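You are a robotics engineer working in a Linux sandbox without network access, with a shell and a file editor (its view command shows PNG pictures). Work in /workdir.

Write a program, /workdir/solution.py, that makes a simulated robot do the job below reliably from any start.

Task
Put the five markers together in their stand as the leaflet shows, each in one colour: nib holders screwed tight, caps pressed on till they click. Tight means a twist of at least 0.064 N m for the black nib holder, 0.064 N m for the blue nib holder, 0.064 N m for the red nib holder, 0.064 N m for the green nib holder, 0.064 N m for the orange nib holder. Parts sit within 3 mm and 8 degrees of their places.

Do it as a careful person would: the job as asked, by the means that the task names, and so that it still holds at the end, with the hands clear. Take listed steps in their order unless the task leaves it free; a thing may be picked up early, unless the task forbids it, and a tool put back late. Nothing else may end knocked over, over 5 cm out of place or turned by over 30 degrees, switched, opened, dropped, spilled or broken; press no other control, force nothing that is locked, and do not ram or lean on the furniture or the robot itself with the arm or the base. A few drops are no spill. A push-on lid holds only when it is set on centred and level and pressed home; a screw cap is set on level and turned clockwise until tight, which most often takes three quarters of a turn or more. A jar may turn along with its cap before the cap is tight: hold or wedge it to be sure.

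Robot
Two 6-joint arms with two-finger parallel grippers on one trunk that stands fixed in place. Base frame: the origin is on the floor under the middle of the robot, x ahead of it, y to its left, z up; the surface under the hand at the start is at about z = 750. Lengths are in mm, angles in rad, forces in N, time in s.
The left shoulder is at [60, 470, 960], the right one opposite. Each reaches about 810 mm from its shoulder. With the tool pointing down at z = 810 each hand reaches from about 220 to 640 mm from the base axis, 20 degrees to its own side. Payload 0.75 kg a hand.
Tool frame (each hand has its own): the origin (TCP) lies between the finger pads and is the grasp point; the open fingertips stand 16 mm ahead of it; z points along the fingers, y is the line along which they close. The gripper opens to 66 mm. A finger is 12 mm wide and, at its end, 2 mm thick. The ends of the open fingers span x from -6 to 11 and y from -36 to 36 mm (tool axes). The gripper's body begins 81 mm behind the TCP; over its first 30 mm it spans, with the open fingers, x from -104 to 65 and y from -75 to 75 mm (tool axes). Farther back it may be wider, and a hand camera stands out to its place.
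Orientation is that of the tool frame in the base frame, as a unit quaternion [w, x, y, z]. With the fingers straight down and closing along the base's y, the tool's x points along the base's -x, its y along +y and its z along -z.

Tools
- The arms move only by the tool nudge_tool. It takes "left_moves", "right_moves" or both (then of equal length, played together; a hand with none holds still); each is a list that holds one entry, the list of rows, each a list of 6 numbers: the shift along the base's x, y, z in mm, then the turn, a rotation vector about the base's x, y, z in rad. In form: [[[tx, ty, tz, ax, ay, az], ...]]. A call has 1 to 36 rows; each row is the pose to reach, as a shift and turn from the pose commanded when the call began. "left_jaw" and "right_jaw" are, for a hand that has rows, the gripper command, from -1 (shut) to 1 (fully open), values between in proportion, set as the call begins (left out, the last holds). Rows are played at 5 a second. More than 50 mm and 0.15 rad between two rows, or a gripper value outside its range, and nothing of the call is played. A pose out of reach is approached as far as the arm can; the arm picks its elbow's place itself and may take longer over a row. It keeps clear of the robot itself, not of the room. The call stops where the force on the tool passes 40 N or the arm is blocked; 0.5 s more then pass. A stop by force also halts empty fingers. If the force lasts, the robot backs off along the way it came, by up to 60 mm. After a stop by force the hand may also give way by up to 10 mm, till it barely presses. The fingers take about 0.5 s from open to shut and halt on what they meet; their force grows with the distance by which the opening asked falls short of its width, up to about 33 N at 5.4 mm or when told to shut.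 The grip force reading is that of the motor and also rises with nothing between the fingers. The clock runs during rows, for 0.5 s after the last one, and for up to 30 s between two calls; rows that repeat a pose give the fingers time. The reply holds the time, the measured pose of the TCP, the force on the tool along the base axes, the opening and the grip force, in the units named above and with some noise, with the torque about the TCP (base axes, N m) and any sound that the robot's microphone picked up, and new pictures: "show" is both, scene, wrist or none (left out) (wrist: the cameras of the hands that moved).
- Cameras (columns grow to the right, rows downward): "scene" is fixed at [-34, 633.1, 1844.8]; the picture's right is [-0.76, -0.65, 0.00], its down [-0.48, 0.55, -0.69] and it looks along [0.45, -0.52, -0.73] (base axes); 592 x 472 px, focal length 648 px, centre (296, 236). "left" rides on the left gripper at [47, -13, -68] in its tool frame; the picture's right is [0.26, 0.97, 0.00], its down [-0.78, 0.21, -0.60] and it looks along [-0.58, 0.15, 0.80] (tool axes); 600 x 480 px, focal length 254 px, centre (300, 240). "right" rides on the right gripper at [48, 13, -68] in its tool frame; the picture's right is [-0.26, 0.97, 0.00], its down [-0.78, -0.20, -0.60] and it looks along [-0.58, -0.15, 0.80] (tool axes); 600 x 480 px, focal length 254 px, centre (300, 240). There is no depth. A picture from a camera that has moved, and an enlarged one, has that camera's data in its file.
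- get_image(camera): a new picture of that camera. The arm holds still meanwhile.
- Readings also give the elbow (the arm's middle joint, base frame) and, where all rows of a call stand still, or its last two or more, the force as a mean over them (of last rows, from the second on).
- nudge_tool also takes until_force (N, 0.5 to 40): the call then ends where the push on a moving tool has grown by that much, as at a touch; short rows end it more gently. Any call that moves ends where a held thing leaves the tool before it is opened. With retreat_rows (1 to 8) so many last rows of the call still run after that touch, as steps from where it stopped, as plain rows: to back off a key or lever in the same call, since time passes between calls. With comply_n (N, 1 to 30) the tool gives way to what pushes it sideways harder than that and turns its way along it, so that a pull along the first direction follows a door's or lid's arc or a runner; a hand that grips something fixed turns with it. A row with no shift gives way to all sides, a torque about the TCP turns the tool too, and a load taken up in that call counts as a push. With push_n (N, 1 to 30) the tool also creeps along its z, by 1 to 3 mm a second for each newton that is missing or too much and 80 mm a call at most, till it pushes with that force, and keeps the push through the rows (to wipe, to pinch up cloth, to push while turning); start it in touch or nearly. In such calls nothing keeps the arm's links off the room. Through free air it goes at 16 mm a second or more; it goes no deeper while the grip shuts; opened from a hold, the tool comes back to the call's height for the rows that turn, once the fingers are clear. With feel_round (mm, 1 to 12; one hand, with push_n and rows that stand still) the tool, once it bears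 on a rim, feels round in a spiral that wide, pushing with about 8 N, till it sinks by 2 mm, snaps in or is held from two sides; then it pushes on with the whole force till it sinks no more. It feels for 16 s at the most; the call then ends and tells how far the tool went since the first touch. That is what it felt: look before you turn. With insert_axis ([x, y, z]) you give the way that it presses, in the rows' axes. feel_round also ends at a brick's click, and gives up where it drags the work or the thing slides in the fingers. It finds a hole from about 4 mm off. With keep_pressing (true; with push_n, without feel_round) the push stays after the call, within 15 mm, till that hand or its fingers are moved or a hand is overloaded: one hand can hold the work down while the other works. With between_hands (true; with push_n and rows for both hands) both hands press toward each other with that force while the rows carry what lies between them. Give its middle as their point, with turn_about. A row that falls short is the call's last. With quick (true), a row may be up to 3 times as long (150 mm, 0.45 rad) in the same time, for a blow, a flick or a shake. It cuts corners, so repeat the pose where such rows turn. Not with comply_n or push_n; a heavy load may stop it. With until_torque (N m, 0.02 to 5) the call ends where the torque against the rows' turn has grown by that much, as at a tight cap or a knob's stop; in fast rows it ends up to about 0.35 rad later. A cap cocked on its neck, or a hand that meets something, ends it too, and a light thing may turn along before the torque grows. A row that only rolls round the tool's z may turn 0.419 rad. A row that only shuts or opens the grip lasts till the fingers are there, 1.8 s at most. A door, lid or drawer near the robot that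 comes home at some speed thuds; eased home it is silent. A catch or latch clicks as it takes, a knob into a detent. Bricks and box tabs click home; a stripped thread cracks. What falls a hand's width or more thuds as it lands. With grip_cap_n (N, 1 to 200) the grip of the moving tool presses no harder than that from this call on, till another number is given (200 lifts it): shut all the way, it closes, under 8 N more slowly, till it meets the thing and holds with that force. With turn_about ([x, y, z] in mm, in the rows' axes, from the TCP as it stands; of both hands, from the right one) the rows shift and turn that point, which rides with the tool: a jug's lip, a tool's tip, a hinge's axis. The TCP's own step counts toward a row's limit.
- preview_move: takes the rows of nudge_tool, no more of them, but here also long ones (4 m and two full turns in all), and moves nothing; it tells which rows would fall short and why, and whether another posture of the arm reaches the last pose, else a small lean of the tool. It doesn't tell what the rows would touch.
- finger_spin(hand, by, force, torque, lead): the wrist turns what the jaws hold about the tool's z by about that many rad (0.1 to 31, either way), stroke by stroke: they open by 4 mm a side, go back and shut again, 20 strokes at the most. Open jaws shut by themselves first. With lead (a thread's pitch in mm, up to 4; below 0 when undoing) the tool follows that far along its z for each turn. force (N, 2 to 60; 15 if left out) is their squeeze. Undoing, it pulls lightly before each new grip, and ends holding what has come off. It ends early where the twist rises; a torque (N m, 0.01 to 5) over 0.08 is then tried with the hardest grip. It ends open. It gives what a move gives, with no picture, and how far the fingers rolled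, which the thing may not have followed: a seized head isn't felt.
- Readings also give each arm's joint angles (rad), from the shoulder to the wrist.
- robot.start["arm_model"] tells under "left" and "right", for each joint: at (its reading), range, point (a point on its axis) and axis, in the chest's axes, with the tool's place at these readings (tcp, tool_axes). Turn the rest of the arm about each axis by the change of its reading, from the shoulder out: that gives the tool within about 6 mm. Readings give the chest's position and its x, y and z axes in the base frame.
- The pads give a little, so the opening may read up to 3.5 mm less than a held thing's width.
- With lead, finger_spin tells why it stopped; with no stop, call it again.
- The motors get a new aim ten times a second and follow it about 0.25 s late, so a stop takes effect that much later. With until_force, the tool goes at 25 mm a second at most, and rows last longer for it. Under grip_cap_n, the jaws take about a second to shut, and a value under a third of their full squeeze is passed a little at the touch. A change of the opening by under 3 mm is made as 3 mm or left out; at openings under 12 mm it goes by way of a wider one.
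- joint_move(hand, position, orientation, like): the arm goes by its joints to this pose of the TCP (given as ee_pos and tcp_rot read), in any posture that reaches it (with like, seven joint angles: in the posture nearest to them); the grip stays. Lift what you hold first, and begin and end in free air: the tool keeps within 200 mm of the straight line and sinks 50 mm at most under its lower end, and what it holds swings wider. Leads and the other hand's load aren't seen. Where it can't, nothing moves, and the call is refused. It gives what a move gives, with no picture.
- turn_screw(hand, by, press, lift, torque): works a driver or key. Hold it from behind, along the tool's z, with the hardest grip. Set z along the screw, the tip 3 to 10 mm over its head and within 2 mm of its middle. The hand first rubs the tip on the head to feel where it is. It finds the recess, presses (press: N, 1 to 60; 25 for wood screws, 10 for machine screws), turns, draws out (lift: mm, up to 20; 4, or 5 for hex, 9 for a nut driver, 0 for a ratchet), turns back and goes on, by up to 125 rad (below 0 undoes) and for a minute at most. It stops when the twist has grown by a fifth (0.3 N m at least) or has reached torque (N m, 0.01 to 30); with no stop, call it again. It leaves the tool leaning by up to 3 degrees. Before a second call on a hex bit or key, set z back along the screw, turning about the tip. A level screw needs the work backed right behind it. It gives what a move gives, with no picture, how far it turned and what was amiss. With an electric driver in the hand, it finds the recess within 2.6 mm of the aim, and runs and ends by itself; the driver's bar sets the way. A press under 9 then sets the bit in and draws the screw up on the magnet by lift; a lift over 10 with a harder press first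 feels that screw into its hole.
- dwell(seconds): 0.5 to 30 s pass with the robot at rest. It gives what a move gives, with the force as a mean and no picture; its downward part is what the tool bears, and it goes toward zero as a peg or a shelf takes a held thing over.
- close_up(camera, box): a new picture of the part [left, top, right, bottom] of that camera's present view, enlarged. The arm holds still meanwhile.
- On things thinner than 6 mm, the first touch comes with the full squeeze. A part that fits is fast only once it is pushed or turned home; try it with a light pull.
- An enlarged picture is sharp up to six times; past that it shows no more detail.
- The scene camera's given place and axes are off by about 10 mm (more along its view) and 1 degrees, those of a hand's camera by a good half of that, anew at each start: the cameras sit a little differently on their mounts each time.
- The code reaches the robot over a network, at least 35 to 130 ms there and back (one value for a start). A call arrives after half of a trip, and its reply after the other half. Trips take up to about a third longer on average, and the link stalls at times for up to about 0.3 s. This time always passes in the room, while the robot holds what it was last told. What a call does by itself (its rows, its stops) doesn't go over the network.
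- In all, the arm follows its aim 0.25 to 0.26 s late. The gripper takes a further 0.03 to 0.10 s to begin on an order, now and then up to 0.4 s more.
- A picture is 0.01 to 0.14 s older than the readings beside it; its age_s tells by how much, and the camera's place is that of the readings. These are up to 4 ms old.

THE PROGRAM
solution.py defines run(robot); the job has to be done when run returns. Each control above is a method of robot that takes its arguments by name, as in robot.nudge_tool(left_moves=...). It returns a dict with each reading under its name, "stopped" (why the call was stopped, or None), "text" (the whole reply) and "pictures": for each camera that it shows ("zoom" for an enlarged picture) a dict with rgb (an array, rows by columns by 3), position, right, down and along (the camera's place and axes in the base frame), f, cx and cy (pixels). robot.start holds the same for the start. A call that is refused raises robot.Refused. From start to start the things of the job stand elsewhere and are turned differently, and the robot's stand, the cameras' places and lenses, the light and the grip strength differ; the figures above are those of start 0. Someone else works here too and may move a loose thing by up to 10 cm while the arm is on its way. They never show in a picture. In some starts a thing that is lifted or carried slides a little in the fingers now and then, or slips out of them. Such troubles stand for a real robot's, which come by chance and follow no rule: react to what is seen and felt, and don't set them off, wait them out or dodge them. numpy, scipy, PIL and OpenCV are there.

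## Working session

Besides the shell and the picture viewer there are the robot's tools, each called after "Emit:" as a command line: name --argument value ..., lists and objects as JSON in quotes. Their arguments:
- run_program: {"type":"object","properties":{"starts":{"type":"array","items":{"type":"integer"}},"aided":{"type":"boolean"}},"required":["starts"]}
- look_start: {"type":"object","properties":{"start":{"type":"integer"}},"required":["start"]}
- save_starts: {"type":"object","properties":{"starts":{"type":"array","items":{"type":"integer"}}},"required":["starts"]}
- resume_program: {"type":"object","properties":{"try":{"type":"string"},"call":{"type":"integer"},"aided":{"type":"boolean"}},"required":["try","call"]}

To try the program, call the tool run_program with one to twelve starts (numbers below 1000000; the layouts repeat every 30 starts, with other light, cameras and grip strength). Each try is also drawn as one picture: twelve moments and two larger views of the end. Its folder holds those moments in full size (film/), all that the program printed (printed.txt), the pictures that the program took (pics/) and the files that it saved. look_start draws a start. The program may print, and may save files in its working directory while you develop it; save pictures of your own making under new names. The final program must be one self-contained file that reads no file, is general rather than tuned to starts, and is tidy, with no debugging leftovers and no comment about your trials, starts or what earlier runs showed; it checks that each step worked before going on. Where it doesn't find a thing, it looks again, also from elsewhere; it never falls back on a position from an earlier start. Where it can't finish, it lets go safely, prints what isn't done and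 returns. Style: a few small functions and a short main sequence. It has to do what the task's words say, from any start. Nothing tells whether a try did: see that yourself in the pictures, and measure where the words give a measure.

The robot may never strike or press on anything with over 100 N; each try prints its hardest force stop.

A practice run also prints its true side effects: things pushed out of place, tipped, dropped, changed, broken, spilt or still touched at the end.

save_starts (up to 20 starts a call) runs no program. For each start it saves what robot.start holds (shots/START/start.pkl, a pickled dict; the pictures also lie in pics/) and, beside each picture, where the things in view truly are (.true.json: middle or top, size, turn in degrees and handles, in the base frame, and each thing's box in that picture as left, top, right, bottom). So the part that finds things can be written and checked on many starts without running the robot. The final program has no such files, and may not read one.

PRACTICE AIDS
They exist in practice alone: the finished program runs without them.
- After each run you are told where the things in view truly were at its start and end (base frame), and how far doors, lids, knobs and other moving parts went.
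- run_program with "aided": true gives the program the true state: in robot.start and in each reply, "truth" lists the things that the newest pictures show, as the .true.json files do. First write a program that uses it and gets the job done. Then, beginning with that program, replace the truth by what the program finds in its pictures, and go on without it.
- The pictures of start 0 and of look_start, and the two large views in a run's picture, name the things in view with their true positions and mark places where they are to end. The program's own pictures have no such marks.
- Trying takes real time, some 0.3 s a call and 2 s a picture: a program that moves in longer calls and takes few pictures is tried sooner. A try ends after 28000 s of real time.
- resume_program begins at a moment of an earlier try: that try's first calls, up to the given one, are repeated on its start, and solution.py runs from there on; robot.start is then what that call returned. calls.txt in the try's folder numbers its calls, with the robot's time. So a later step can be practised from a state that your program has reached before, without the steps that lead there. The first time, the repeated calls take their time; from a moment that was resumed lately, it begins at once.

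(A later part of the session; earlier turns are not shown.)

View /workdir/tmp/m.png

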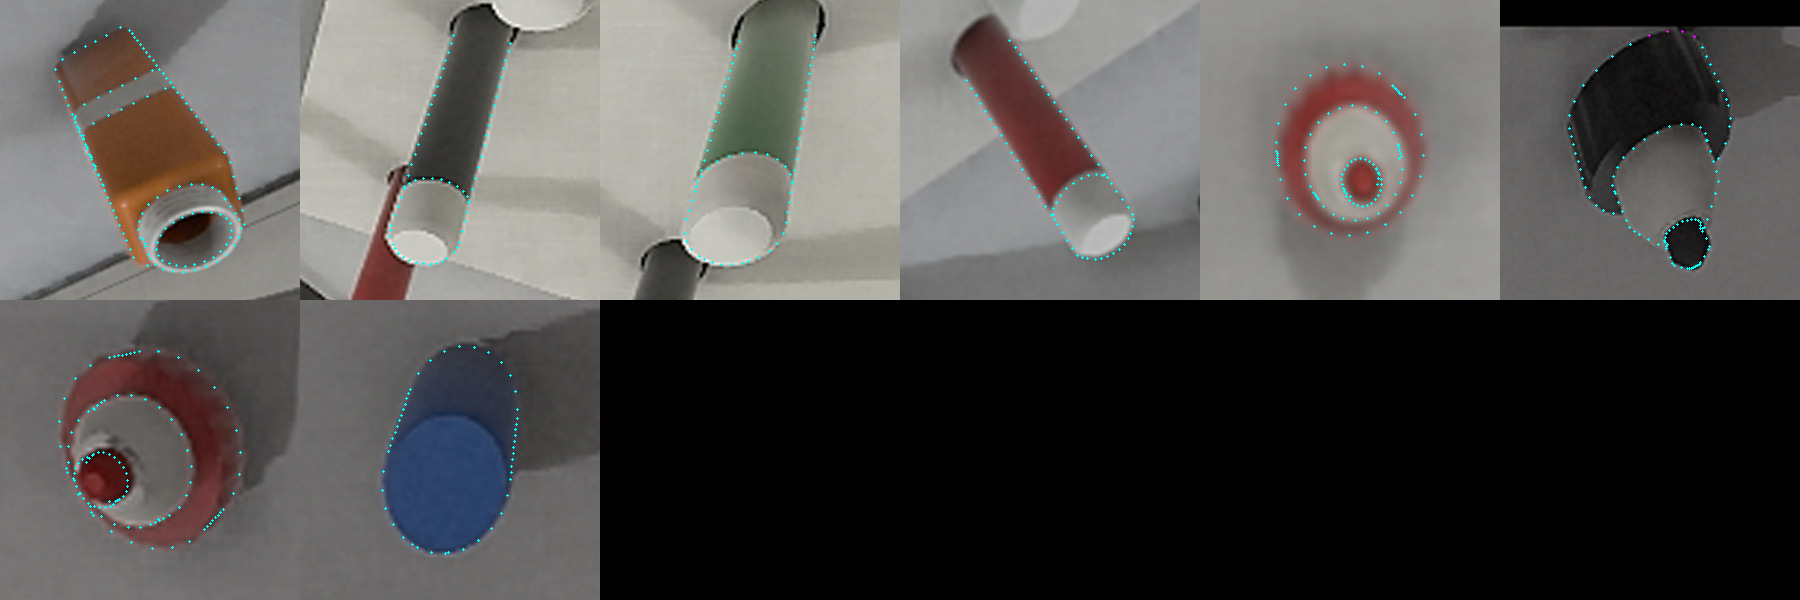

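```bash
cd /workdir && ls -R src dev tmp | head -100 && cat src/a_geo.py src/b_arm.py
```

```text
dev:
base0.py
base1.py
e1.py
e2.py
kin.py
off.py
vis0.py

src:
a_geo.py
b_arm.py
c_view.py
d_stand.py
e_parts.py

tmp:
a1.py
a2.py
a3.py
a4.py
a5.py
a6.py
a7.py
a8.py
a9.py
b1.py
b2.py
b3.py
m.png
mont.py
o13.txt
o5.txt
o_13left.png
o_13right.png
o_5left.png
o_5right.png
pnp.pkl
pnp2.pkl
pnp_13.pkl
pnp_5.pkl
scenes0.png
scenes1.png
tab.py
views.pkl
import itertools

import cv2
import numpy as np
from numpy.linalg import inv, norm
from scipy.optimize import least_squares
from scipy.spatial.transform import Rotation

# ---------------------------------------------------------------- poses and kinematics

TABLE = 750.0
X, Y, Z = np.eye(3)
DEG = np.pi / 180
UPPER_ARM, FOREARM, HAND, ELBOW_BEND = 305.85, 300.0, 199.74, 0.196
SHOULDERS = {"left": (60.0, 470.0, 960.0), "right": (60.0, -470.0, 960.0)}


def shift(vector):
    """Pose or poses (4 x 4) that only shift."""
    vector = np.asarray(vector, float)
    pose = np.tile(np.eye(4), vector.shape[:-1] + (1, 1))
    pose[..., :3, 3] = vector
    return pose


def turn(axis, angle=1.0):
    """Pose or poses that only turn."""
    vector = np.multiply.outer(angle, axis)
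    pose = shift(0 * vector)
    pose[..., :3, :3] = Rotation.from_rotvec(vector.reshape(-1, 3)).as_matrix().reshape(vector.shape + (3,))
    return pose


def apply(pose, points):
    return points @ np.swapaxes(pose[..., :3, :3], -1, -2) + pose[..., None, :3, 3]


def moved(pose, step):
    """The pose after a shift and a turn about its own origin, both in base axes."""
    return shift(pose[:3, 3] + step[:3]) @ turn(step[3:6]) @ shift(-pose[:3, 3]) @ pose


def step_between(start, end):
    return np.r_[end[:3, 3] - start[:3, 3], Rotation.from_matrix(end[:3, :3] @ start[:3, :3].T).as_rotvec()]


def unit(vectors):
    return vectors / np.maximum(norm(vectors, axis=-1, keepdims=True), 1e-9)


def forward(q):
    """Tool pose as seen from the shoulder."""
    return (turn(Z, q[..., 0]) @ turn(Y, q[..., 1]) @ shift(UPPER_ARM * Z) @ turn(Y, q[..., 2]) @ shift(FOREARM * Z)
            @ turn(Z, q[..., 3]) @ turn(Y, q[..., 4]) @ turn(Z, q[..., 5]) @ shift(HAND * Z))


def backward(tool):
    """Joints (elbow up) for a tool pose seen from the shoulder; the elbow is straight if it is too far."""
    wrist = tool[..., :3, 3] - HAND * tool[..., :3, 2]
    far = norm(wrist, axis=-1)
    elbow = np.arccos(np.clip((far ** 2 - UPPER_ARM ** 2 - FOREARM ** 2) / (2 * UPPER_ARM * FOREARM), -1, 1))
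    lean = np.arccos(wrist[..., 2] / far) - np.arctan2(FOREARM * np.sin(elbow), UPPER_ARM + FOREARM * np.cos(elbow))
    waist = np.arctan2(wrist[..., 1], wrist[..., 0])
    m = turn(Y, -lean - elbow) @ turn(Z, -waist) @ tool
    return np.stack([waist, lean, elbow, np.arctan2(m[..., 1, 2], m[..., 0, 2]),
                     np.arccos(np.clip(m[..., 2, 2], -1, 1)), np.arctan2(m[..., 2, 1], -m[..., 2, 0])], -1)


def jacobian(q):
    tools = forward(q + np.vstack([np.zeros(6), 1e-5 * np.eye(6)]))
    return np.transpose([step_between(tools[0], tool) for tool in tools[1:]]) / 1e-5


def joint_room(q):
    """How far (rad) the joints are from their stops and from a straight elbow or wrist."""
    low, high = np.array([-2.0, -1.0, 0.2, -2.7, 0.25, -2.8]), np.array([2.0, 1.38, 2.6, 2.7, 2.0, 2.8])
    return np.minimum(q - low, high - q).min(-1)


# ---------------------------------------------------------------- the arms

FULL_OPENING = 66.0
FRICTION_LAG = np.array([3, 13, 8, 3, 3, 3]) / 1000  # rad by which a moving joint trails its command
STIFFNESS = np.array([150, 265, 227, 78, 80, 20]) * 1000.0  # N mm / rad


def finger_corners(opening, side):
    """Corners of one finger in the tool frame."""
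    slices = ((16, -2, 8, 0, 1.5), (-32, -22, 22, 5.5, 22), (-52, -30, 28, 7.5, 27), (-74, -23, 19, 7.5, 28))
    return np.array([(x, side * (opening / 2 + y), z) for z, x0, x1, y0, y1 in slices
                     for x in (x0, x1) for y in (y0, y1)])


class Arm:
    """One arm. Joints and poses are the true ones: the readings put right by `errors`."""

    def __init__(self, robot, name):
        self.robot, self.name = robot, name
        self.side = 1 if name == "left" else -1
        self.errors = np.zeros(15)  # joint zeros, shoulder shift, camera shift and turn
        self.lag = np.zeros(6)  # commanded less measured joints
        self.read(robot.start)
        picture = robot.start["pictures"][name]
        camera = shift(picture["position"] - np.array(SHOULDERS[name]))
        camera[:3, :3] = np.transpose([picture[axis] for axis in ("right", "down", "along")])
        self.mount = moved(np.eye(4), step_between(np.eye(4), inv(forward(self.motors)) @ camera))

    def read(self, reply):
        value = {key[len(self.name) + 1:]: v for key, v in reply.items() if key.startswith(self.name)}
        q = np.delete(value["joint angles"], 2) * [-self.side, 1, 1, -self.side, 1, -self.side]
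        q += [0, ELBOW_BEND, -ELBOW_BEND, 0, 0, 0]
        miss = np.subtract(value["ee_pos"], SHOULDERS[self.name]) - forward(q)[:3, 3]
        self.motors = q + np.linalg.pinv(jacobian(q)[:3]) @ miss  # the TCP is read more finely than the joints
        self.opening, self.force, self.reply = value["gripper_width"], np.array(value["force"]), reply

    @property
    def joints(self):
        return self.motors + self.errors[:6]

    @property
    def tool(self):
        return self.tool_at(self.joints)

    def tool_at(self, q):
        return shift(SHOULDERS[self.name] + self.errors[6:9]) @ forward(q)

    def joints_for(self, tool):
        return backward(shift(-self.errors[6:9] - SHOULDERS[self.name]) @ tool)

    def camera(self, motors, errors):
        return shift(SHOULDERS[self.name] + errors[6:9]) @ forward(motors + errors[:6]) @ moved(self.mount, errors[9:])

    def play(self, path, opening=None, push=0.0, **options):
        """Play joint targets, one a row, leading each joint by its friction and bearing down with `push` N."""
        start, lag, aims = self.joints, np.clip(self.lag, -FRICTION_LAG, FRICTION_LAG), []
        for before, q in zip([start, *path], path):
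            lag = np.clip(lag + (q - before) * FRICTION_LAG / 0.001, -FRICTION_LAG, FRICTION_LAG)
            aims.append(q + lag - (push * jacobian(q)[2] / STIFFNESS if push else 0))
        commanded = forward(self.motors + self.lag)
        rows = [step_between(commanded, tool).tolist() for tool in forward(np.array(aims) - self.errors[:6])]
        if opening is not None:
            options[self.name + "_jaw"] = 2 * opening / FULL_OPENING - 1
        self.read(self.robot.nudge_tool(**{self.name + "_moves": [rows]}, **options))
        self.lag = aims[-1] - self.joints
        return lag

    def travel(self, path, **options):
        """Play joint targets in free air, where what a moved joint falls short by is an error in its lag."""
        for first in range(0, len(path), 35):
            start, piece = self.joints, path[first:first + 35]
            lag = self.play([*piece, piece[-1]], **options)
            self.lag = np.where(abs(self.joints - start) > 0.003, lag, np.clip(self.lag, -FRICTION_LAG, FRICTION_LAG))

    def line_to(self, tool, pace):
        """Joint targets along a straight line, `pace` mm apart."""
        start = self.tool
        step = step_between(start, tool)
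        count = int(max(norm(step[:3]), 300 * abs(self.joints_for(tool) - self.joints).max()) / pace) + 1
        return self.joints_for(np.array([moved(start, step * (k + 1) / count) for k in range(count)]))

    def move(self, tool, pace=25, within=None, **options):
        """Go straight to a tool pose and, if asked, correct until it is met within so many mm."""
        self.travel(self.line_to(tool, pace), **options)
        for _ in range(6 if within else 0):
            if norm(step_between(self.tool, tool) * [1, 1, 0.4, 60, 60, 30]) < within:
                break
            self.travel([self.joints_for(tool)])

    def look(self, around=None):
        """A picture from the hand, enlarged to just take in the given points."""
        camera = self.camera(self.motors, self.errors)
        if around is None:
            picture = self.robot.get_image(camera=self.name)["pictures"][self.name]
        else:
            whole = self.robot.start["pictures"][self.name]
            size = np.array(whole["rgb"].shape[1::-1])
            seen = np.clip(project(whole, apply(inv(camera), around)), 0, size)
            half = size * np.clip((np.ptp(seen, axis=0) / size).max(), 1 / 5, 1) / 2
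            middle = np.clip((seen.min(0) + seen.max(0)) / 2, half, size - half)
            box = np.r_[middle - half, middle + half].tolist()
            picture = self.robot.close_up(camera=self.name, box=box)["pictures"]["zoom"]
        view = View(picture, camera, self.motors)
        for side in (-1, 1):
            view.hide(apply(self.tool, finger_corners(self.opening, side)))
        return view
```

```bash
cd /workdir && cat src/c_view.py src/d_stand.py src/e_parts.py dev/off.py
```

```text
# ---------------------------------------------------------------- pictures and edge fitting

COLOURS = ("black", "blue", "red", "green", "orange")
HUES = {"blue": (218, 25), "red": (358, 12), "green": (125, 40), "orange": (22, 11)}  # middle and half width


def project(picture, points):
    return points[..., :2] / np.maximum(points[..., 2:], 1.0) * picture["f"] + (picture["cx"], picture["cy"])


def sample(image, pixels):
    flat = np.float32(np.clip(pixels, -9, 9999) - 0.5).reshape(-1, pixels.shape[-2], 2)
    return cv2.remap(image, flat, None, cv2.INTER_LINEAR).reshape(pixels.shape[:-1] + image.shape[2:])


class View:
    """A picture with its camera's true pose. `free` is 1 where nothing known blocks the sight."""

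    def __init__(self, picture, camera, motors):
        self.picture, self.camera, self.motors = picture, camera, motors
        self.rgb = cv2.GaussianBlur(np.float32(picture["rgb"]), (0, 0), 0.7)
        self.free = np.pad(np.ones(np.subtract(self.rgb.shape[:2], 8), np.float32), 4)

    def pixels(self, points):
        return project(self.picture, apply(inv(self.camera), points))

    def hide(self, corners):
        hull = cv2.convexHull(np.int32(self.pixels(corners)))
        cv2.fillConvexPoly(self.free, hull, 0)
        cv2.polylines(self.free, [hull], True, 0, int(self.picture["f"] / 40))

    def trace(self, edges, pose):
        """Pixels and normals of edges (rows of point, direction, sign) on a thing posed in the camera's frame."""
        pixels = project(self.picture, apply(pose, edges[:, :3]))
        along = unit(project(self.picture, apply(pose, edges[:, :3] + 0.1 * edges[:, 3:6])) - pixels)
        return pixels, along[..., ::-1] * (-1, 1)

    def match(self, edges, pose, reach):
        """For each edge, the strongest step in the picture within `reach` pixels: (points, pixels, normals)."""
        pixels, normals = self.trace(edges, pose)
        steps = np.arange(-reach - 2, reach + 3)
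        lines = pixels[:, None] + steps[:, None] * normals[:, None]
        profile = sum(sample(self.rgb, lines + k * normals[:, None, ::-1] * (1, -1)) for k in (-1, 0, 1)) / 3
        slope = profile[:, 2:] - profile[:, :-2]
        height = norm(slope, axis=2) * (edges[:, 6:7] * slope.sum(2) <= 0)
        best = (height * np.exp(-0.5 * (steps[1:-1] / reach) ** 2))[:, 1:-1].argmax(1) + 1
        before, peak, after = (height[np.arange(len(best)), best + k] for k in (-1, 0, 1))
        offset = steps[best + 1] + 0.5 * (after - before) / np.maximum(2 * peak - before - after, 1e-6)
        found = pixels + offset[:, None] * normals
        good = (peak >= np.maximum(before, after)) & (peak > 8) & (sample(self.free, found) > 0.99)
        return edges[good, :3], found[good], normals[good]


def fit(views, outline, place, guess, spread, reaches):
    """Adjust numbers so that a thing's outline meets the edges in the views.

    place(numbers) is the thing's pose in each camera's frame; spread is how far the numbers may be from zero.
    Returns the numbers and the misses of the matched edges in pixels.
    """
    numbers = np.array(guess, float)
    for reach in reaches:
        matches = [view.match(outline(inv(pose)[:3, 3]), pose, reach) for view, pose in zip(views, place(numbers))]

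        def misses(trial):
            return np.concatenate([((project(view.picture, apply(pose, points)) - found) * normals).sum(1)
                                   for view, pose, (points, found, normals) in zip(views, place(trial), matches)])

        miss = misses(numbers)
        slopes = np.transpose([misses(numbers + nudge / 100) - miss for nudge in np.diag(spread)]) * 100
        for _ in range(4):
            weighted = slopes.T * (2 / reach) ** 2 / (1 + (4 * miss / reach) ** 2)
            pull = weighted @ miss + numbers / spread
            numbers = numbers - spread * np.linalg.solve(weighted @ slopes + np.eye(len(spread)), pull)
            miss = misses(numbers)
    return numbers, miss


# ---------------------------------------------------------------- the stand, and calibrating on it

SOCKETS = 58.0 * np.arange(2, -3, -1)  # along the stand's y
SOCKET_HALF, SOCKET_FLOOR = 11.4, 5.0
BLOCK, BASE = (23.85, 144.85, 35.0), (45.0, 155.0, 5.0)  # half length, half width, height
DOT_RADIUS = 8.85
DOTS = np.array([(-34.0, y, 5.7) for y in SOCKETS])
ARM_SPREAD = np.r_[np.array([1.5, 0.4, 0.4, 4, 4, 4]) * DEG, 8, 8, 4, 4, 4, 4, np.full(3, 0.4 * DEG)]


def box_corners(half_x, half_y, height):
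    return np.array([(x * half_x, y * half_y, z) for z in (height, 0) for x, y in ((-1, -1), (1, -1), (1, 1), (-1, 1))])


def loop_edges(corners, sign):
    """Edges along a polygon; sign is 1 if it is brighter inside, -1 if darker, 0 if either."""
    return [(*(a + (b - a) * t), *unit(b - a), sign) for a, b in zip(corners, np.roll(corners, -1, 0))
            for t in np.linspace(0, 1, int(1.3 * norm(b - a) ** 0.5) + 1)[1:-1]]


def stand_edges():
    ring = turn(Z, np.arange(16) * np.pi / 8)[:, :3, 0] * DOT_RADIUS / np.cos(np.pi / 16)
    edges = loop_edges(box_corners(*BLOCK)[:4], 0) + loop_edges(box_corners(*BASE)[:4], -1)
    for y, dot in zip(SOCKETS, DOTS):
        edges += loop_edges(box_corners(SOCKET_HALF, SOCKET_HALF, BLOCK[2])[:4] + y * Y, -1) + loop_edges(ring + dot, 1)
    return np.array(edges)


STAND_EDGES = stand_edges()


def stand_outline(eye):
    """The stand's edges without those behind its block and the base's rims that face the eye."""
    points, along = STAND_EDGES[:, :3], STAND_EDGES[:, 3:6]
    rays = (eye - points) / (eye - points)[:, 2:]
    passed = points + np.linspace(3, 30, 6)[:, None, None] * rays
    hidden = (abs(passed[..., :2]) < np.add(BLOCK[:2], 3)).all(2).any(0) & (points[:, 2] < BLOCK[2])
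    facing = (points[:, 2] == BASE[2]) & (np.cross(rays, along)[:, 2] > 0)
    return STAND_EDGES[~hidden & ~facing]


def find_dots(view):
    """Table positions of the best row of five white rings in a view, from left to right."""
    grid = np.stack(np.meshgrid(np.arange(330, 700), np.arange(-380, 380), TABLE + DOTS[0, 2], indexing="ij"), -1)[:, :, 0]
    plan = sample(view.rgb.min(2) * view.free, view.pixels(grid))
    radius = norm(np.mgrid[-12:13, -12:13], axis=0)
    ring = np.exp(-0.5 * (radius - DOT_RADIUS + 0.8) ** 2)
    plan = np.log(plan + 20)
    likeness = np.pad(cv2.matchTemplate(plan, np.float32(ring), cv2.TM_CCOEFF_NORMED), 12)
    peaks = np.argwhere((likeness == cv2.dilate(likeness, np.ones((15, 15)))) & (likeness > 0.25))
    peaks = peaks[np.argsort(-likeness[tuple(peaks.T)])[:40]]
    best, best_row = 0, None
    for a, b in itertools.permutations(peaks, 2):
        if a[1] - b[1] > 150 and 0.8 < norm(a - b) / np.ptp(SOCKETS) < 1.25:
            gaps = norm(np.linspace(a, b, 5)[:, None] - peaks, axis=2)
            row = peaks[gaps.argmin(1)]
            worth = likeness[tuple(row.T)].sum()
            if gaps.min(1).max() < 10 and worth > best:
                best, best_row = worth, grid[tuple(row.T)]
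    return best_row


def fit_stand(view, stand, reaches):
    """The stand's pose in a view's camera frame, starting from a base pose; None if its edges aren't there."""
    def place(step):
        return [inv(view.camera) @ moved(stand, step)]

    step, miss = fit([view], stand_outline, place, np.zeros(6), np.repeat([20, 0.1], 3), reaches)
    pixels, _ = view.trace(stand_outline(inv(place(step)[0])[:3, 3]), place(step)[0])
    expected = max(sample(view.free, pixels).sum(), 100)
    return place(step)[0] if (abs(miss) < 0.7).sum() > 0.55 * expected else None


def spot_stand(view):
    """The stand's pose in the camera's frame, with no guess of it."""
    dots = find_dots(view)
    if dots is None:
        return None
    eye = view.camera[:3, 3]
    rays = unit(dots - eye)
    # The row of known pitch that meets all five lines of sight.
    terms = np.vstack([np.kron([1, y / 100], np.eye(3) - np.outer(ray, ray)) for y, ray in zip(SOCKETS, rays)])
    row = np.linalg.svd(terms)[2][-1]
    middle, along = np.split(row * np.sign(row[4]) / norm(row[3:]), 2)
    stand = shift(eye + 100 * middle)
    across = unit(np.cross(along, Z))
    stand[:3, :3] = np.transpose([across, along, np.cross(across, along)])
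    return fit_stand(view, stand @ shift(-DOTS[2]), (6, 5, 4, 3, 2, 2))


def solve_arm(arm, views, seen, stand):
    """Set the arm's errors so that its camera sees the stand as it did in each view."""
    def place(errors):
        return [inv(arm.camera(view.motors, errors)) @ stand for view in views]

    def misses(scaled):
        steps = [step_between(a, b) * np.repeat([1, 100], 3) for a, b in zip(place(scaled * ARM_SPREAD), seen)]
        return np.concatenate(steps + [scaled])

    rough = least_squares(misses, arm.errors / ARM_SPREAD, loss="soft_l1", xtol=1e-3).x * ARM_SPREAD
    arm.errors, _ = fit(views, stand_outline, place, rough, ARM_SPREAD, (4, 2, 2))


# ---------------------------------------------------------------- the parts' shapes

WHITE, OWN, HOLLOW = 1, 2, 3
# Rings from the foot up: height, half length of the flats, radius, and what the surface above looks like.
PROFILES = {
    "barrel": ((0, 0, 0, OWN), (0, 8.5, 1.5, OWN), (1, 8.5, 2.5, OWN), (36, 8.5, 2.5, WHITE), (46, 8.5, 2.5, OWN),
               (78.5, 8.5, 2.5, OWN), (80, 8.5, 1, OWN), (80, 0, 8.7, WHITE), (88, 0, 8.7, WHITE), (88, 0, 7, HOLLOW),
               (88, 0, 0, 0)),
    "cartridge": ((0, 0, 0, OWN), (0, 0, 5, OWN), (2, 0, 6, OWN), (76, 0, 6, WHITE), (88, 0, 6, WHITE),
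                  (90, 0, 4.5, WHITE), (90, 0, 0, 0)),
    "nib holder": ((0, 0, 0, OWN), (0, 0, 11.2, OWN), (20, 0, 11.2, OWN), (23, 0, 10.5, OWN), (23, 0, 7.2, WHITE),
                   (36, 0, 7, WHITE), (45, 0, 4.2, WHITE), (45, 0, 2.8, OWN), (51, 0, 2.8, OWN), (55, 0, 1.2, OWN),
                   (55, 0, 0, 0)),
    "cap": ((0, 0, 0, OWN), (0, 0, 10.5, OWN), (36, 0, 10.5, OWN), (39, 0, 9.6, OWN), (39, 0, 0, 0)),
}


class Shape:
    """A part as a mesh of rings."""

    def __init__(self, profile):
        self.profile = profile = np.array(profile, float)
        rings = [np.r_[a[:3] + (b - a)[:3] * t, a[3]] for a, b in zip(profile, profile[1:])
                 for t in np.linspace(0, 1, int((b[0] - a[0]) / 3.3) + 1, endpoint=False)]
        height, flat, radius, looks = np.array(rings + [profile[-1]]).T[..., None, None]
        around = turn(Z, np.arange(97) * np.pi / 48)[:, :2, 0]
        rim = (flat + radius + 1e-3) * around / abs(around).max(1, keepdims=True)
        core = np.clip(rim, -flat, flat)
        self.mesh = mesh = np.dstack([core + radius * unit(rim - core), height + 0 * rim[..., :1]])
        self.normals = np.cross(mesh[1:, 1:] - mesh[:-1, :-1], mesh[1:, :-1] - mesh[:-1, 1:])
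        self.levels = (self.normals * mesh[:-1, :-1]).sum(2)
        self.looks = looks[:-1, 0]
        self.length, self.radius = profile[-1, 0], (profile[:, 1] + profile[:, 2]).max()
        self.hull = mesh[np.isin(height.ravel(), profile[:, 0]), :96:12].reshape(-1, 3)

    def distance(self, points):
        """Roughly how far points in the part's frame are from it (below zero inside)."""
        flat, radius = (np.interp(points[..., 2:], self.profile[:, 0], self.profile[:, k]) for k in (1, 2))
        sideways = norm(np.maximum(abs(points[..., :2]) - flat, 0), axis=-1) - radius[..., 0]
        return np.maximum(sideways, abs(points[..., 2] - self.length / 2) - self.length / 2)

    def outline(self, eye, bare=(-1, 999)):
        """Edges seen from the eye between two heights: point, direction, 0, and the side that has the colour."""
        mesh, looks = self.mesh, self.looks * (self.normals @ eye > self.levels)
        edges = []
        for start, end, inner, outer in ((mesh[:-1, 1:], mesh[1:, 1:], looks, np.roll(looks, -1, 1)),
                                         (mesh[1:-1, 1::4], mesh[1:-1, 2::4], looks[1:, 1::4], looks[:-1, 1::4])):
            on = inner != outer
            side = (inner[on] == OWN) * 1.0 - (outer[on] == OWN)
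            edges.append(np.c_[(start[on] + end[on]) / 2, unit(end[on] - start[on]), 0 * side, side])
        edges = np.vstack(edges)
        passed = edges[:, :3] + unit(eye - edges[:, :3]) * np.array([2, 4, 7, 11, 16, 23, 32, 45])[:, None, None]
        return edges[(self.distance(passed) > -0.4).all(0) & (edges[:, 2] > bare[0]) & (edges[:, 2] < bare[1])]


SHAPES = {kind: Shape(profile) for kind, profile in PROFILES.items()}


import glob,pickle,json,sys,time,os
from PIL import Image
for f in sorted(glob.glob('/workdir/src/*.py')): exec(compile(open(f).read(),f,'exec'))
np.set_printoptions(suppress=True,linewidth=200,precision=2)
def loadpic(f):
    j=json.load(open(f[:-4]+'.json')); j['rgb']=np.array(Image.open(f).convert('RGB')); return j
class Fake:
    def __init__(s,start): s.start=start
    def get_image(s,camera): return {'pictures':{camera:s.pic}}
def overlay(v,shape,pose,bare=(-1,999),size=300,pad=12,raw=False):
    E=shape.outline((inv(pose)@v.camera)[:3,3],bare);px,n=v.trace(E,inv(v.camera)@pose);c=(px.min(0)+px.max(0))/2;r=np.ptp(px,axis=0).max()/2+pad;s=size/2/r
    M=np.array([[s,0,-(c[0]-r-.5)*s-.5],[0,s,-(c[1]-r-.5)*s-.5]]);im=cv2.warpAffine((255*(v.picture['rgb']/255)**.75).astype('uint8'),M,(size,size),flags=cv2.INTER_CUBIC)
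    if not raw:
      for u,f in zip((px-c+r)*s,sample(v.free,px)): cv2.circle(im,(int(np.clip(u[0],-9,9999)),int(np.clip(u[1],-9,9999))),1,(0,255,255) if f>.99 else (255,0,255),-1)
    return im
def sheet(ims,fn,n=6):
    ims=list(ims);ims+=[0*ims[0]]*(-len(ims)%n);Image.fromarray(np.vstack([np.hstack(ims[i:i+n]) for i in range(0,len(ims),n)])).save(fn)
def truth0(s):
    T={}
    for c in ('scene','left','right'):
        for t in json.load(open(f'/workdir/shots/{s%30}/pics/000_{c}.true.json'))['things']: T[t['name'].replace('ink ','').replace('marker ','')]=t
    return T
```

```bash
cd /workdir && ls; ls runs/*; cat dev/base0.py dev/base1.py dev/e2.py; cat tmp/tab.py; cat tmp/mont.py; ls start0/pics
```

```text
dev
pics
runs
shots
solution.py
src
start0
tmp
runs/002_start6:
calls.txt
film
film.png
pics
printed.txt
solution.py

runs/003_start6:
pics

runs/004_start5:
calls.txt
film
film.png
log.pkl
pics
printed.txt
solution.py

runs/005_start13:
calls.txt
film
film.png
log.pkl
pics
printed.txt
solution.py

runs/005_start5:
calls.txt
film
film.png
log.pkl
pics
printed.txt
solution.py

runs/005_start6:
calls.txt
film
film.png
log.pkl
pics
printed.txt
solution.py
import numpy as np, pickle, time, os
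from scipy.spatial.transform import Rotation as Rot
SH={'left':np.array([60,470,960.]),'right':np.array([60,-470,960.])}
def tool_rot(h,t): return Rot.from_euler('ZY',[h,-t],degrees=True).as_matrix()@np.diag([-1.,1,-1])
class Bot:
    def __init__(s,robot):
        s.r=robot; s.last=robot.start; s.log=[]; s.t0=time.time(); s.rec('start',{},robot.start)
    def rec(s,name,kw,r):
        d={k:v for k,v in r.items() if k!='pictures'}
        d['pictures']={c:{k:v for k,v in p.items() if k!='rgb'} for c,p in r.get('pictures',{}).items()}
        d['call']=(name,kw); d['wall']=time.time()-s.t0
        s.log.append(d)
    def call(s,name,**kw):
        r=getattr(s.r,name)(**kw); s.rec(name,kw,r)
        if 'left_ee_pos' in r: s.last=r
        return r
    def pose(s,h):
        q=s.last[h+'_tcp_rot']; return np.array(s.last[h+'_ee_pos']),Rot.from_quat([*q[1:],q[0]]).as_matrix()
    def rows(s,h,rows,jaw=None,**kw):
        kw[h+'_moves']=[[list(map(float,r)) for r in rows]]
        if jaw is not None: kw[h+'_jaw']=jaw
        return s.call('nudge_tool',**kw)
    def move(s,h,p,R,jaw=None,step=35,**kw):
        p0,R0=s.pose(h); d=np.r_[np.array(p)-p0,Rot.from_matrix(R@R0.T).as_rotvec()]
        n=int(max(1,np.ceil(np.linalg.norm(d[:3])/step),np.ceil(np.linalg.norm(d[3:])/.12)))
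        r=s.rows(h,[d*(i+1)/n for i in range(n)],jaw,**kw)
        p1,R1=s.pose(h)
        print(len(s.log)-1,h,'to',np.round(p,1),'err',np.round(p1-p,1),np.round(np.degrees(Rot.from_matrix(R1@R.T).as_rotvec()),1),'F',r[h+'_force'],r['stopped'])
        return r
    def save(s): pickle.dump(s.log,open('log.pkl','wb'))
def rz(a): c,s=np.cos(a),np.sin(a); return np.array([[c,-s,0],[s,c,0],[0,0,1]])
def ry(a): c,s=np.cos(a),np.sin(a); return np.array([[c,0,s],[0,1,0],[-s,0,c]])
UP,FORE,HAND=np.hypot(60,300),300.,199.7
def fk(h,q):
    A=rz(q[0]);B=A@ry(q[1]+q[2]);R=B@rz(q[3])@ry(q[4])@rz(q[5])
    return SH[h]+(A@ry(q[1]))[:,2]*UP+B[:,2]*FORE+R[:,2]*HAND,R
def ik(h,p,R):
    w=p-R[:,2]*HAND-SH[h];d=np.linalg.norm(w)
    if d>UP+FORE: return None
    e=np.arccos((d*d-UP*UP-FORE*FORE)/(2*UP*FORE));s=np.arccos(w[2]/d)-np.arctan2(FORE*np.sin(e),UP+FORE*np.cos(e));a=np.arctan2(w[1],w[0])
    M=(rz(a)@ry(s+e)).T@R
    return np.array([a,s,e,np.arctan2(M[1,2],M[0,2]),np.arccos(M[2,2]),np.arctan2(M[2,1],-M[2,0])])
def jrows(h,q0,qs):
    p0,R0=fk(h,q0)
    return [np.r_[p-p0,Rot.from_matrix(R@R0.T).as_rotvec()] for p,R in (fk(h,q) for q in qs)]
def jmove(b,h,q,**kw):
    q0=ik(h,*b.pose(h));n=int(np.ceil(np.abs(q-q0)@[1.4,1.4,1,.8,.8,.8]/.115))+1;qs=[q0+(q-q0)*i/n for i in range(n+1)]
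    for i in range(0,n,35):
        r=b.rows(h,jrows(h,qs[i],qs[i+1:i+36]+qs[i+1:i+36][-1:]),**(kw if i+35>=n else {}))
    return r
def box_at(pic,P,w):
    d=np.array(P)-pic['position'];z=d@pic['along'];u=d@pic['right']/z*pic['f']+pic['cx'];v=d@pic['down']/z*pic['f']+pic['cy'];s=w*pic['f']/z/2
    return [float(x) for x in (u-s,v-s*.8,u+s,v+s*.8)]
def calib(b,y0):
    rng=np.random.default_rng(1)
    S=np.array([[515+x,y0+y,z] for y in (-116,-58,0,58,116) for x,z in ((0,785),(-34,755))])
    for h,sg in (('left',1),('right',-1)): b.move(h,[300,330*sg,1020],tool_rot(0,0),jaw=-.9)
    for h,sg in (('left',1),('right',-1)):
        c=b.r.start['pictures'][h];q=b.r.start[h+'_tcp_rot'];R0=Rot.from_quat([*q[1:],q[0]]).as_matrix();Rc=R0.T@np.array([c['right'],c['down'],c['along']]).T;pc=R0.T@(c['position']-b.r.start[h+'_ee_pos'])
        Q=[]
        while len(Q)<30:
            p=rng.uniform([300,-100,900],[600,380,1020])*[1,sg,1];R=tool_rot(rng.uniform(-120,30)*sg,rng.uniform(-25,55))@rz(rng.uniform(-1,1));q=ik(h,p,R)
            if q is None or q[2]<.35 or not .35<q[4]<2 or abs(q[3])>2 or abs(q[5])>2.5: continue
            if max((p+R@g)[0] for g in ([-120,0,-110],[0,80,-100],[0,-80,-100]))>690 or min((p+R@g)[2] for g in ([-120,0,-90],[65,80,-80],[65,-80,-80]))<890: continue
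            X=(S-p-R@pc)@R@Rc;uv=X[:,:2]/X[:,2:]*254
            if ((X[:,2]>0)&(abs(uv[:,0])<280)&(uv[:,1]>-225)&(uv[:,1]<-40+abs(uv[:,0])*.35)).sum()<9 or (p+R@pc)[0]>520 or np.linalg.norm(X,axis=1).min()>260: continue
            Q.append(q)
        while Q:
            q0=ik(h,*b.pose(h));i=np.argmin([np.abs(q-q0).sum() for q in Q]);q=Q.pop(i)
            r=jmove(b,h,q,show='wrist')
            if len(Q)%10==0:
                for d in (1,-1):
                    jmove(b,h,q+d*np.array([.05,-.06,.06,.06,.06,.06]));jmove(b,h,q,show='wrist')
        jmove(b,h,ik(h,np.array([300,330*sg,1020]),tool_rot(0,0)))
def photos(b):
    sc=b.r.start['pictures']['scene']
    b.move('left',[300,330,1020],tool_rot(0,0));h='right'
    jmove(b,h,ik(h,np.array([300,-150,900]),tool_rot(0,0)))
    for j in (1,-.33):
        b.rows(h,[[0]*6]*3,jaw=j,show='wrist');b.call('close_up',camera=h,box=[175,120,425,320])
    C=np.array([400,-200,1000.]);v=C-sc['position'];v/=np.linalg.norm(v);z=np.cross(v,[0,0,1]);z/=np.linalg.norm(z);z=z*.7+np.cross(v,z)*.714
    for R in (np.c_[np.cross(v,z),v,z],np.c_[v,np.cross(z,v),z]):
        R=Rot.from_matrix(R).as_matrix();q=ik(h,C+R[:,2]*60,R);print(q)
        jmove(b,h,q,jaw=-.33,show='scene')
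        b.call('close_up',camera='scene',box=box_at(sc,C-R[:,2]*30,340));b.call('close_up',camera='scene',box=box_at(sc,C+R[:,2]*30,170))
    jmove(b,h,ik(h,np.array([400,-200,950]),tool_rot(30,0)))
    q=ik(h,np.array([520,-60,900]),tool_rot(40,35));jmove(b,h,q);q=ik(h,*b.pose(h));qc=q.copy()
    for st,n in [(30,3),(-60,3),(60,1),(-60,1),(60,10),(-60,10)]+[(3,1)]*14+[(0,1)]*2+[(-3,1)]*14+[(0,10)]:
        d=np.array([1,1,-1,1,1,1])*st/1000;r=b.rows(h,jrows(h,qc,[qc+d*(i+1)/n for i in range(n)]));qc+=d
        print(st,n,np.round(1000*(qc-ik(h,*b.pose(h))),1),r[h+'_force'],r[h+'_moment'])
def run(robot):
    np.set_printoptions(suppress=True)
    b=Bot(robot);x=robot.start['left_ee_pos'][0]
    try:
        if abs(x-337.8)<1: photos(b)
        else: calib(b,0)
    finally: b.save();print(time.time()-b.t0)
import json,glob,sys,pickle
for s in map(int,sys.argv[1:]):
    T={}
    for c in ('scene','left','right'):
        for t in json.load(open(f'shots/{s}/pics/000_{c}.true.json'))['things']: T[t['name']]=t
    d=pickle.load(open(f'shots/{s}/start.pkl','rb'))
    print('==',s,len(T),d['left_ee_pos'],d['right_ee_pos'],d['chest position'],d['pictures']['scene']['position'],d['pictures']['scene']['f'],d['pictures']['left']['f'])
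    print('; '.join(f"{n.replace('ink cartridge','ink').replace('nib holder','nib').replace('marker ','')} {int(t['centre'][0])},{int(t['centre'][1])},{int(t['centre'][2])} y{int(t['yaw'])}{' LYING' if t['tilt']>20 else ''}" for n,t in sorted(T.items(),key=lambda x:(x[0].split()[1:],x[0]))))
import sys
from PIL import Image, ImageDraw
out=sys.argv[1]; n=int(sys.argv[2]); sc=float(sys.argv[3]); fs=sys.argv[4:]
ims=[Image.open(f).convert('RGB') for f in fs]
w=int(max(i.width for i in ims)*sc);h=int(max(i.height for i in ims)*sc)
W=Image.new('RGB',(w*n,h*((len(ims)+n-1)//n)))
for k,(i,f) in enumerate(zip(ims,fs)):
    i=i.resize((int(i.width*sc),int(i.height*sc)),Image.LANCZOS)
    ImageDraw.Draw(i).text((3,3),f.split('/')[-1],fill=(255,255,0))
    W.paste(i,(w*(k%n),h*(k//n)))
W.save(out)
000_left.json
000_left.png
000_right.json
000_right.png
000_scene.json
000_scene.png
```

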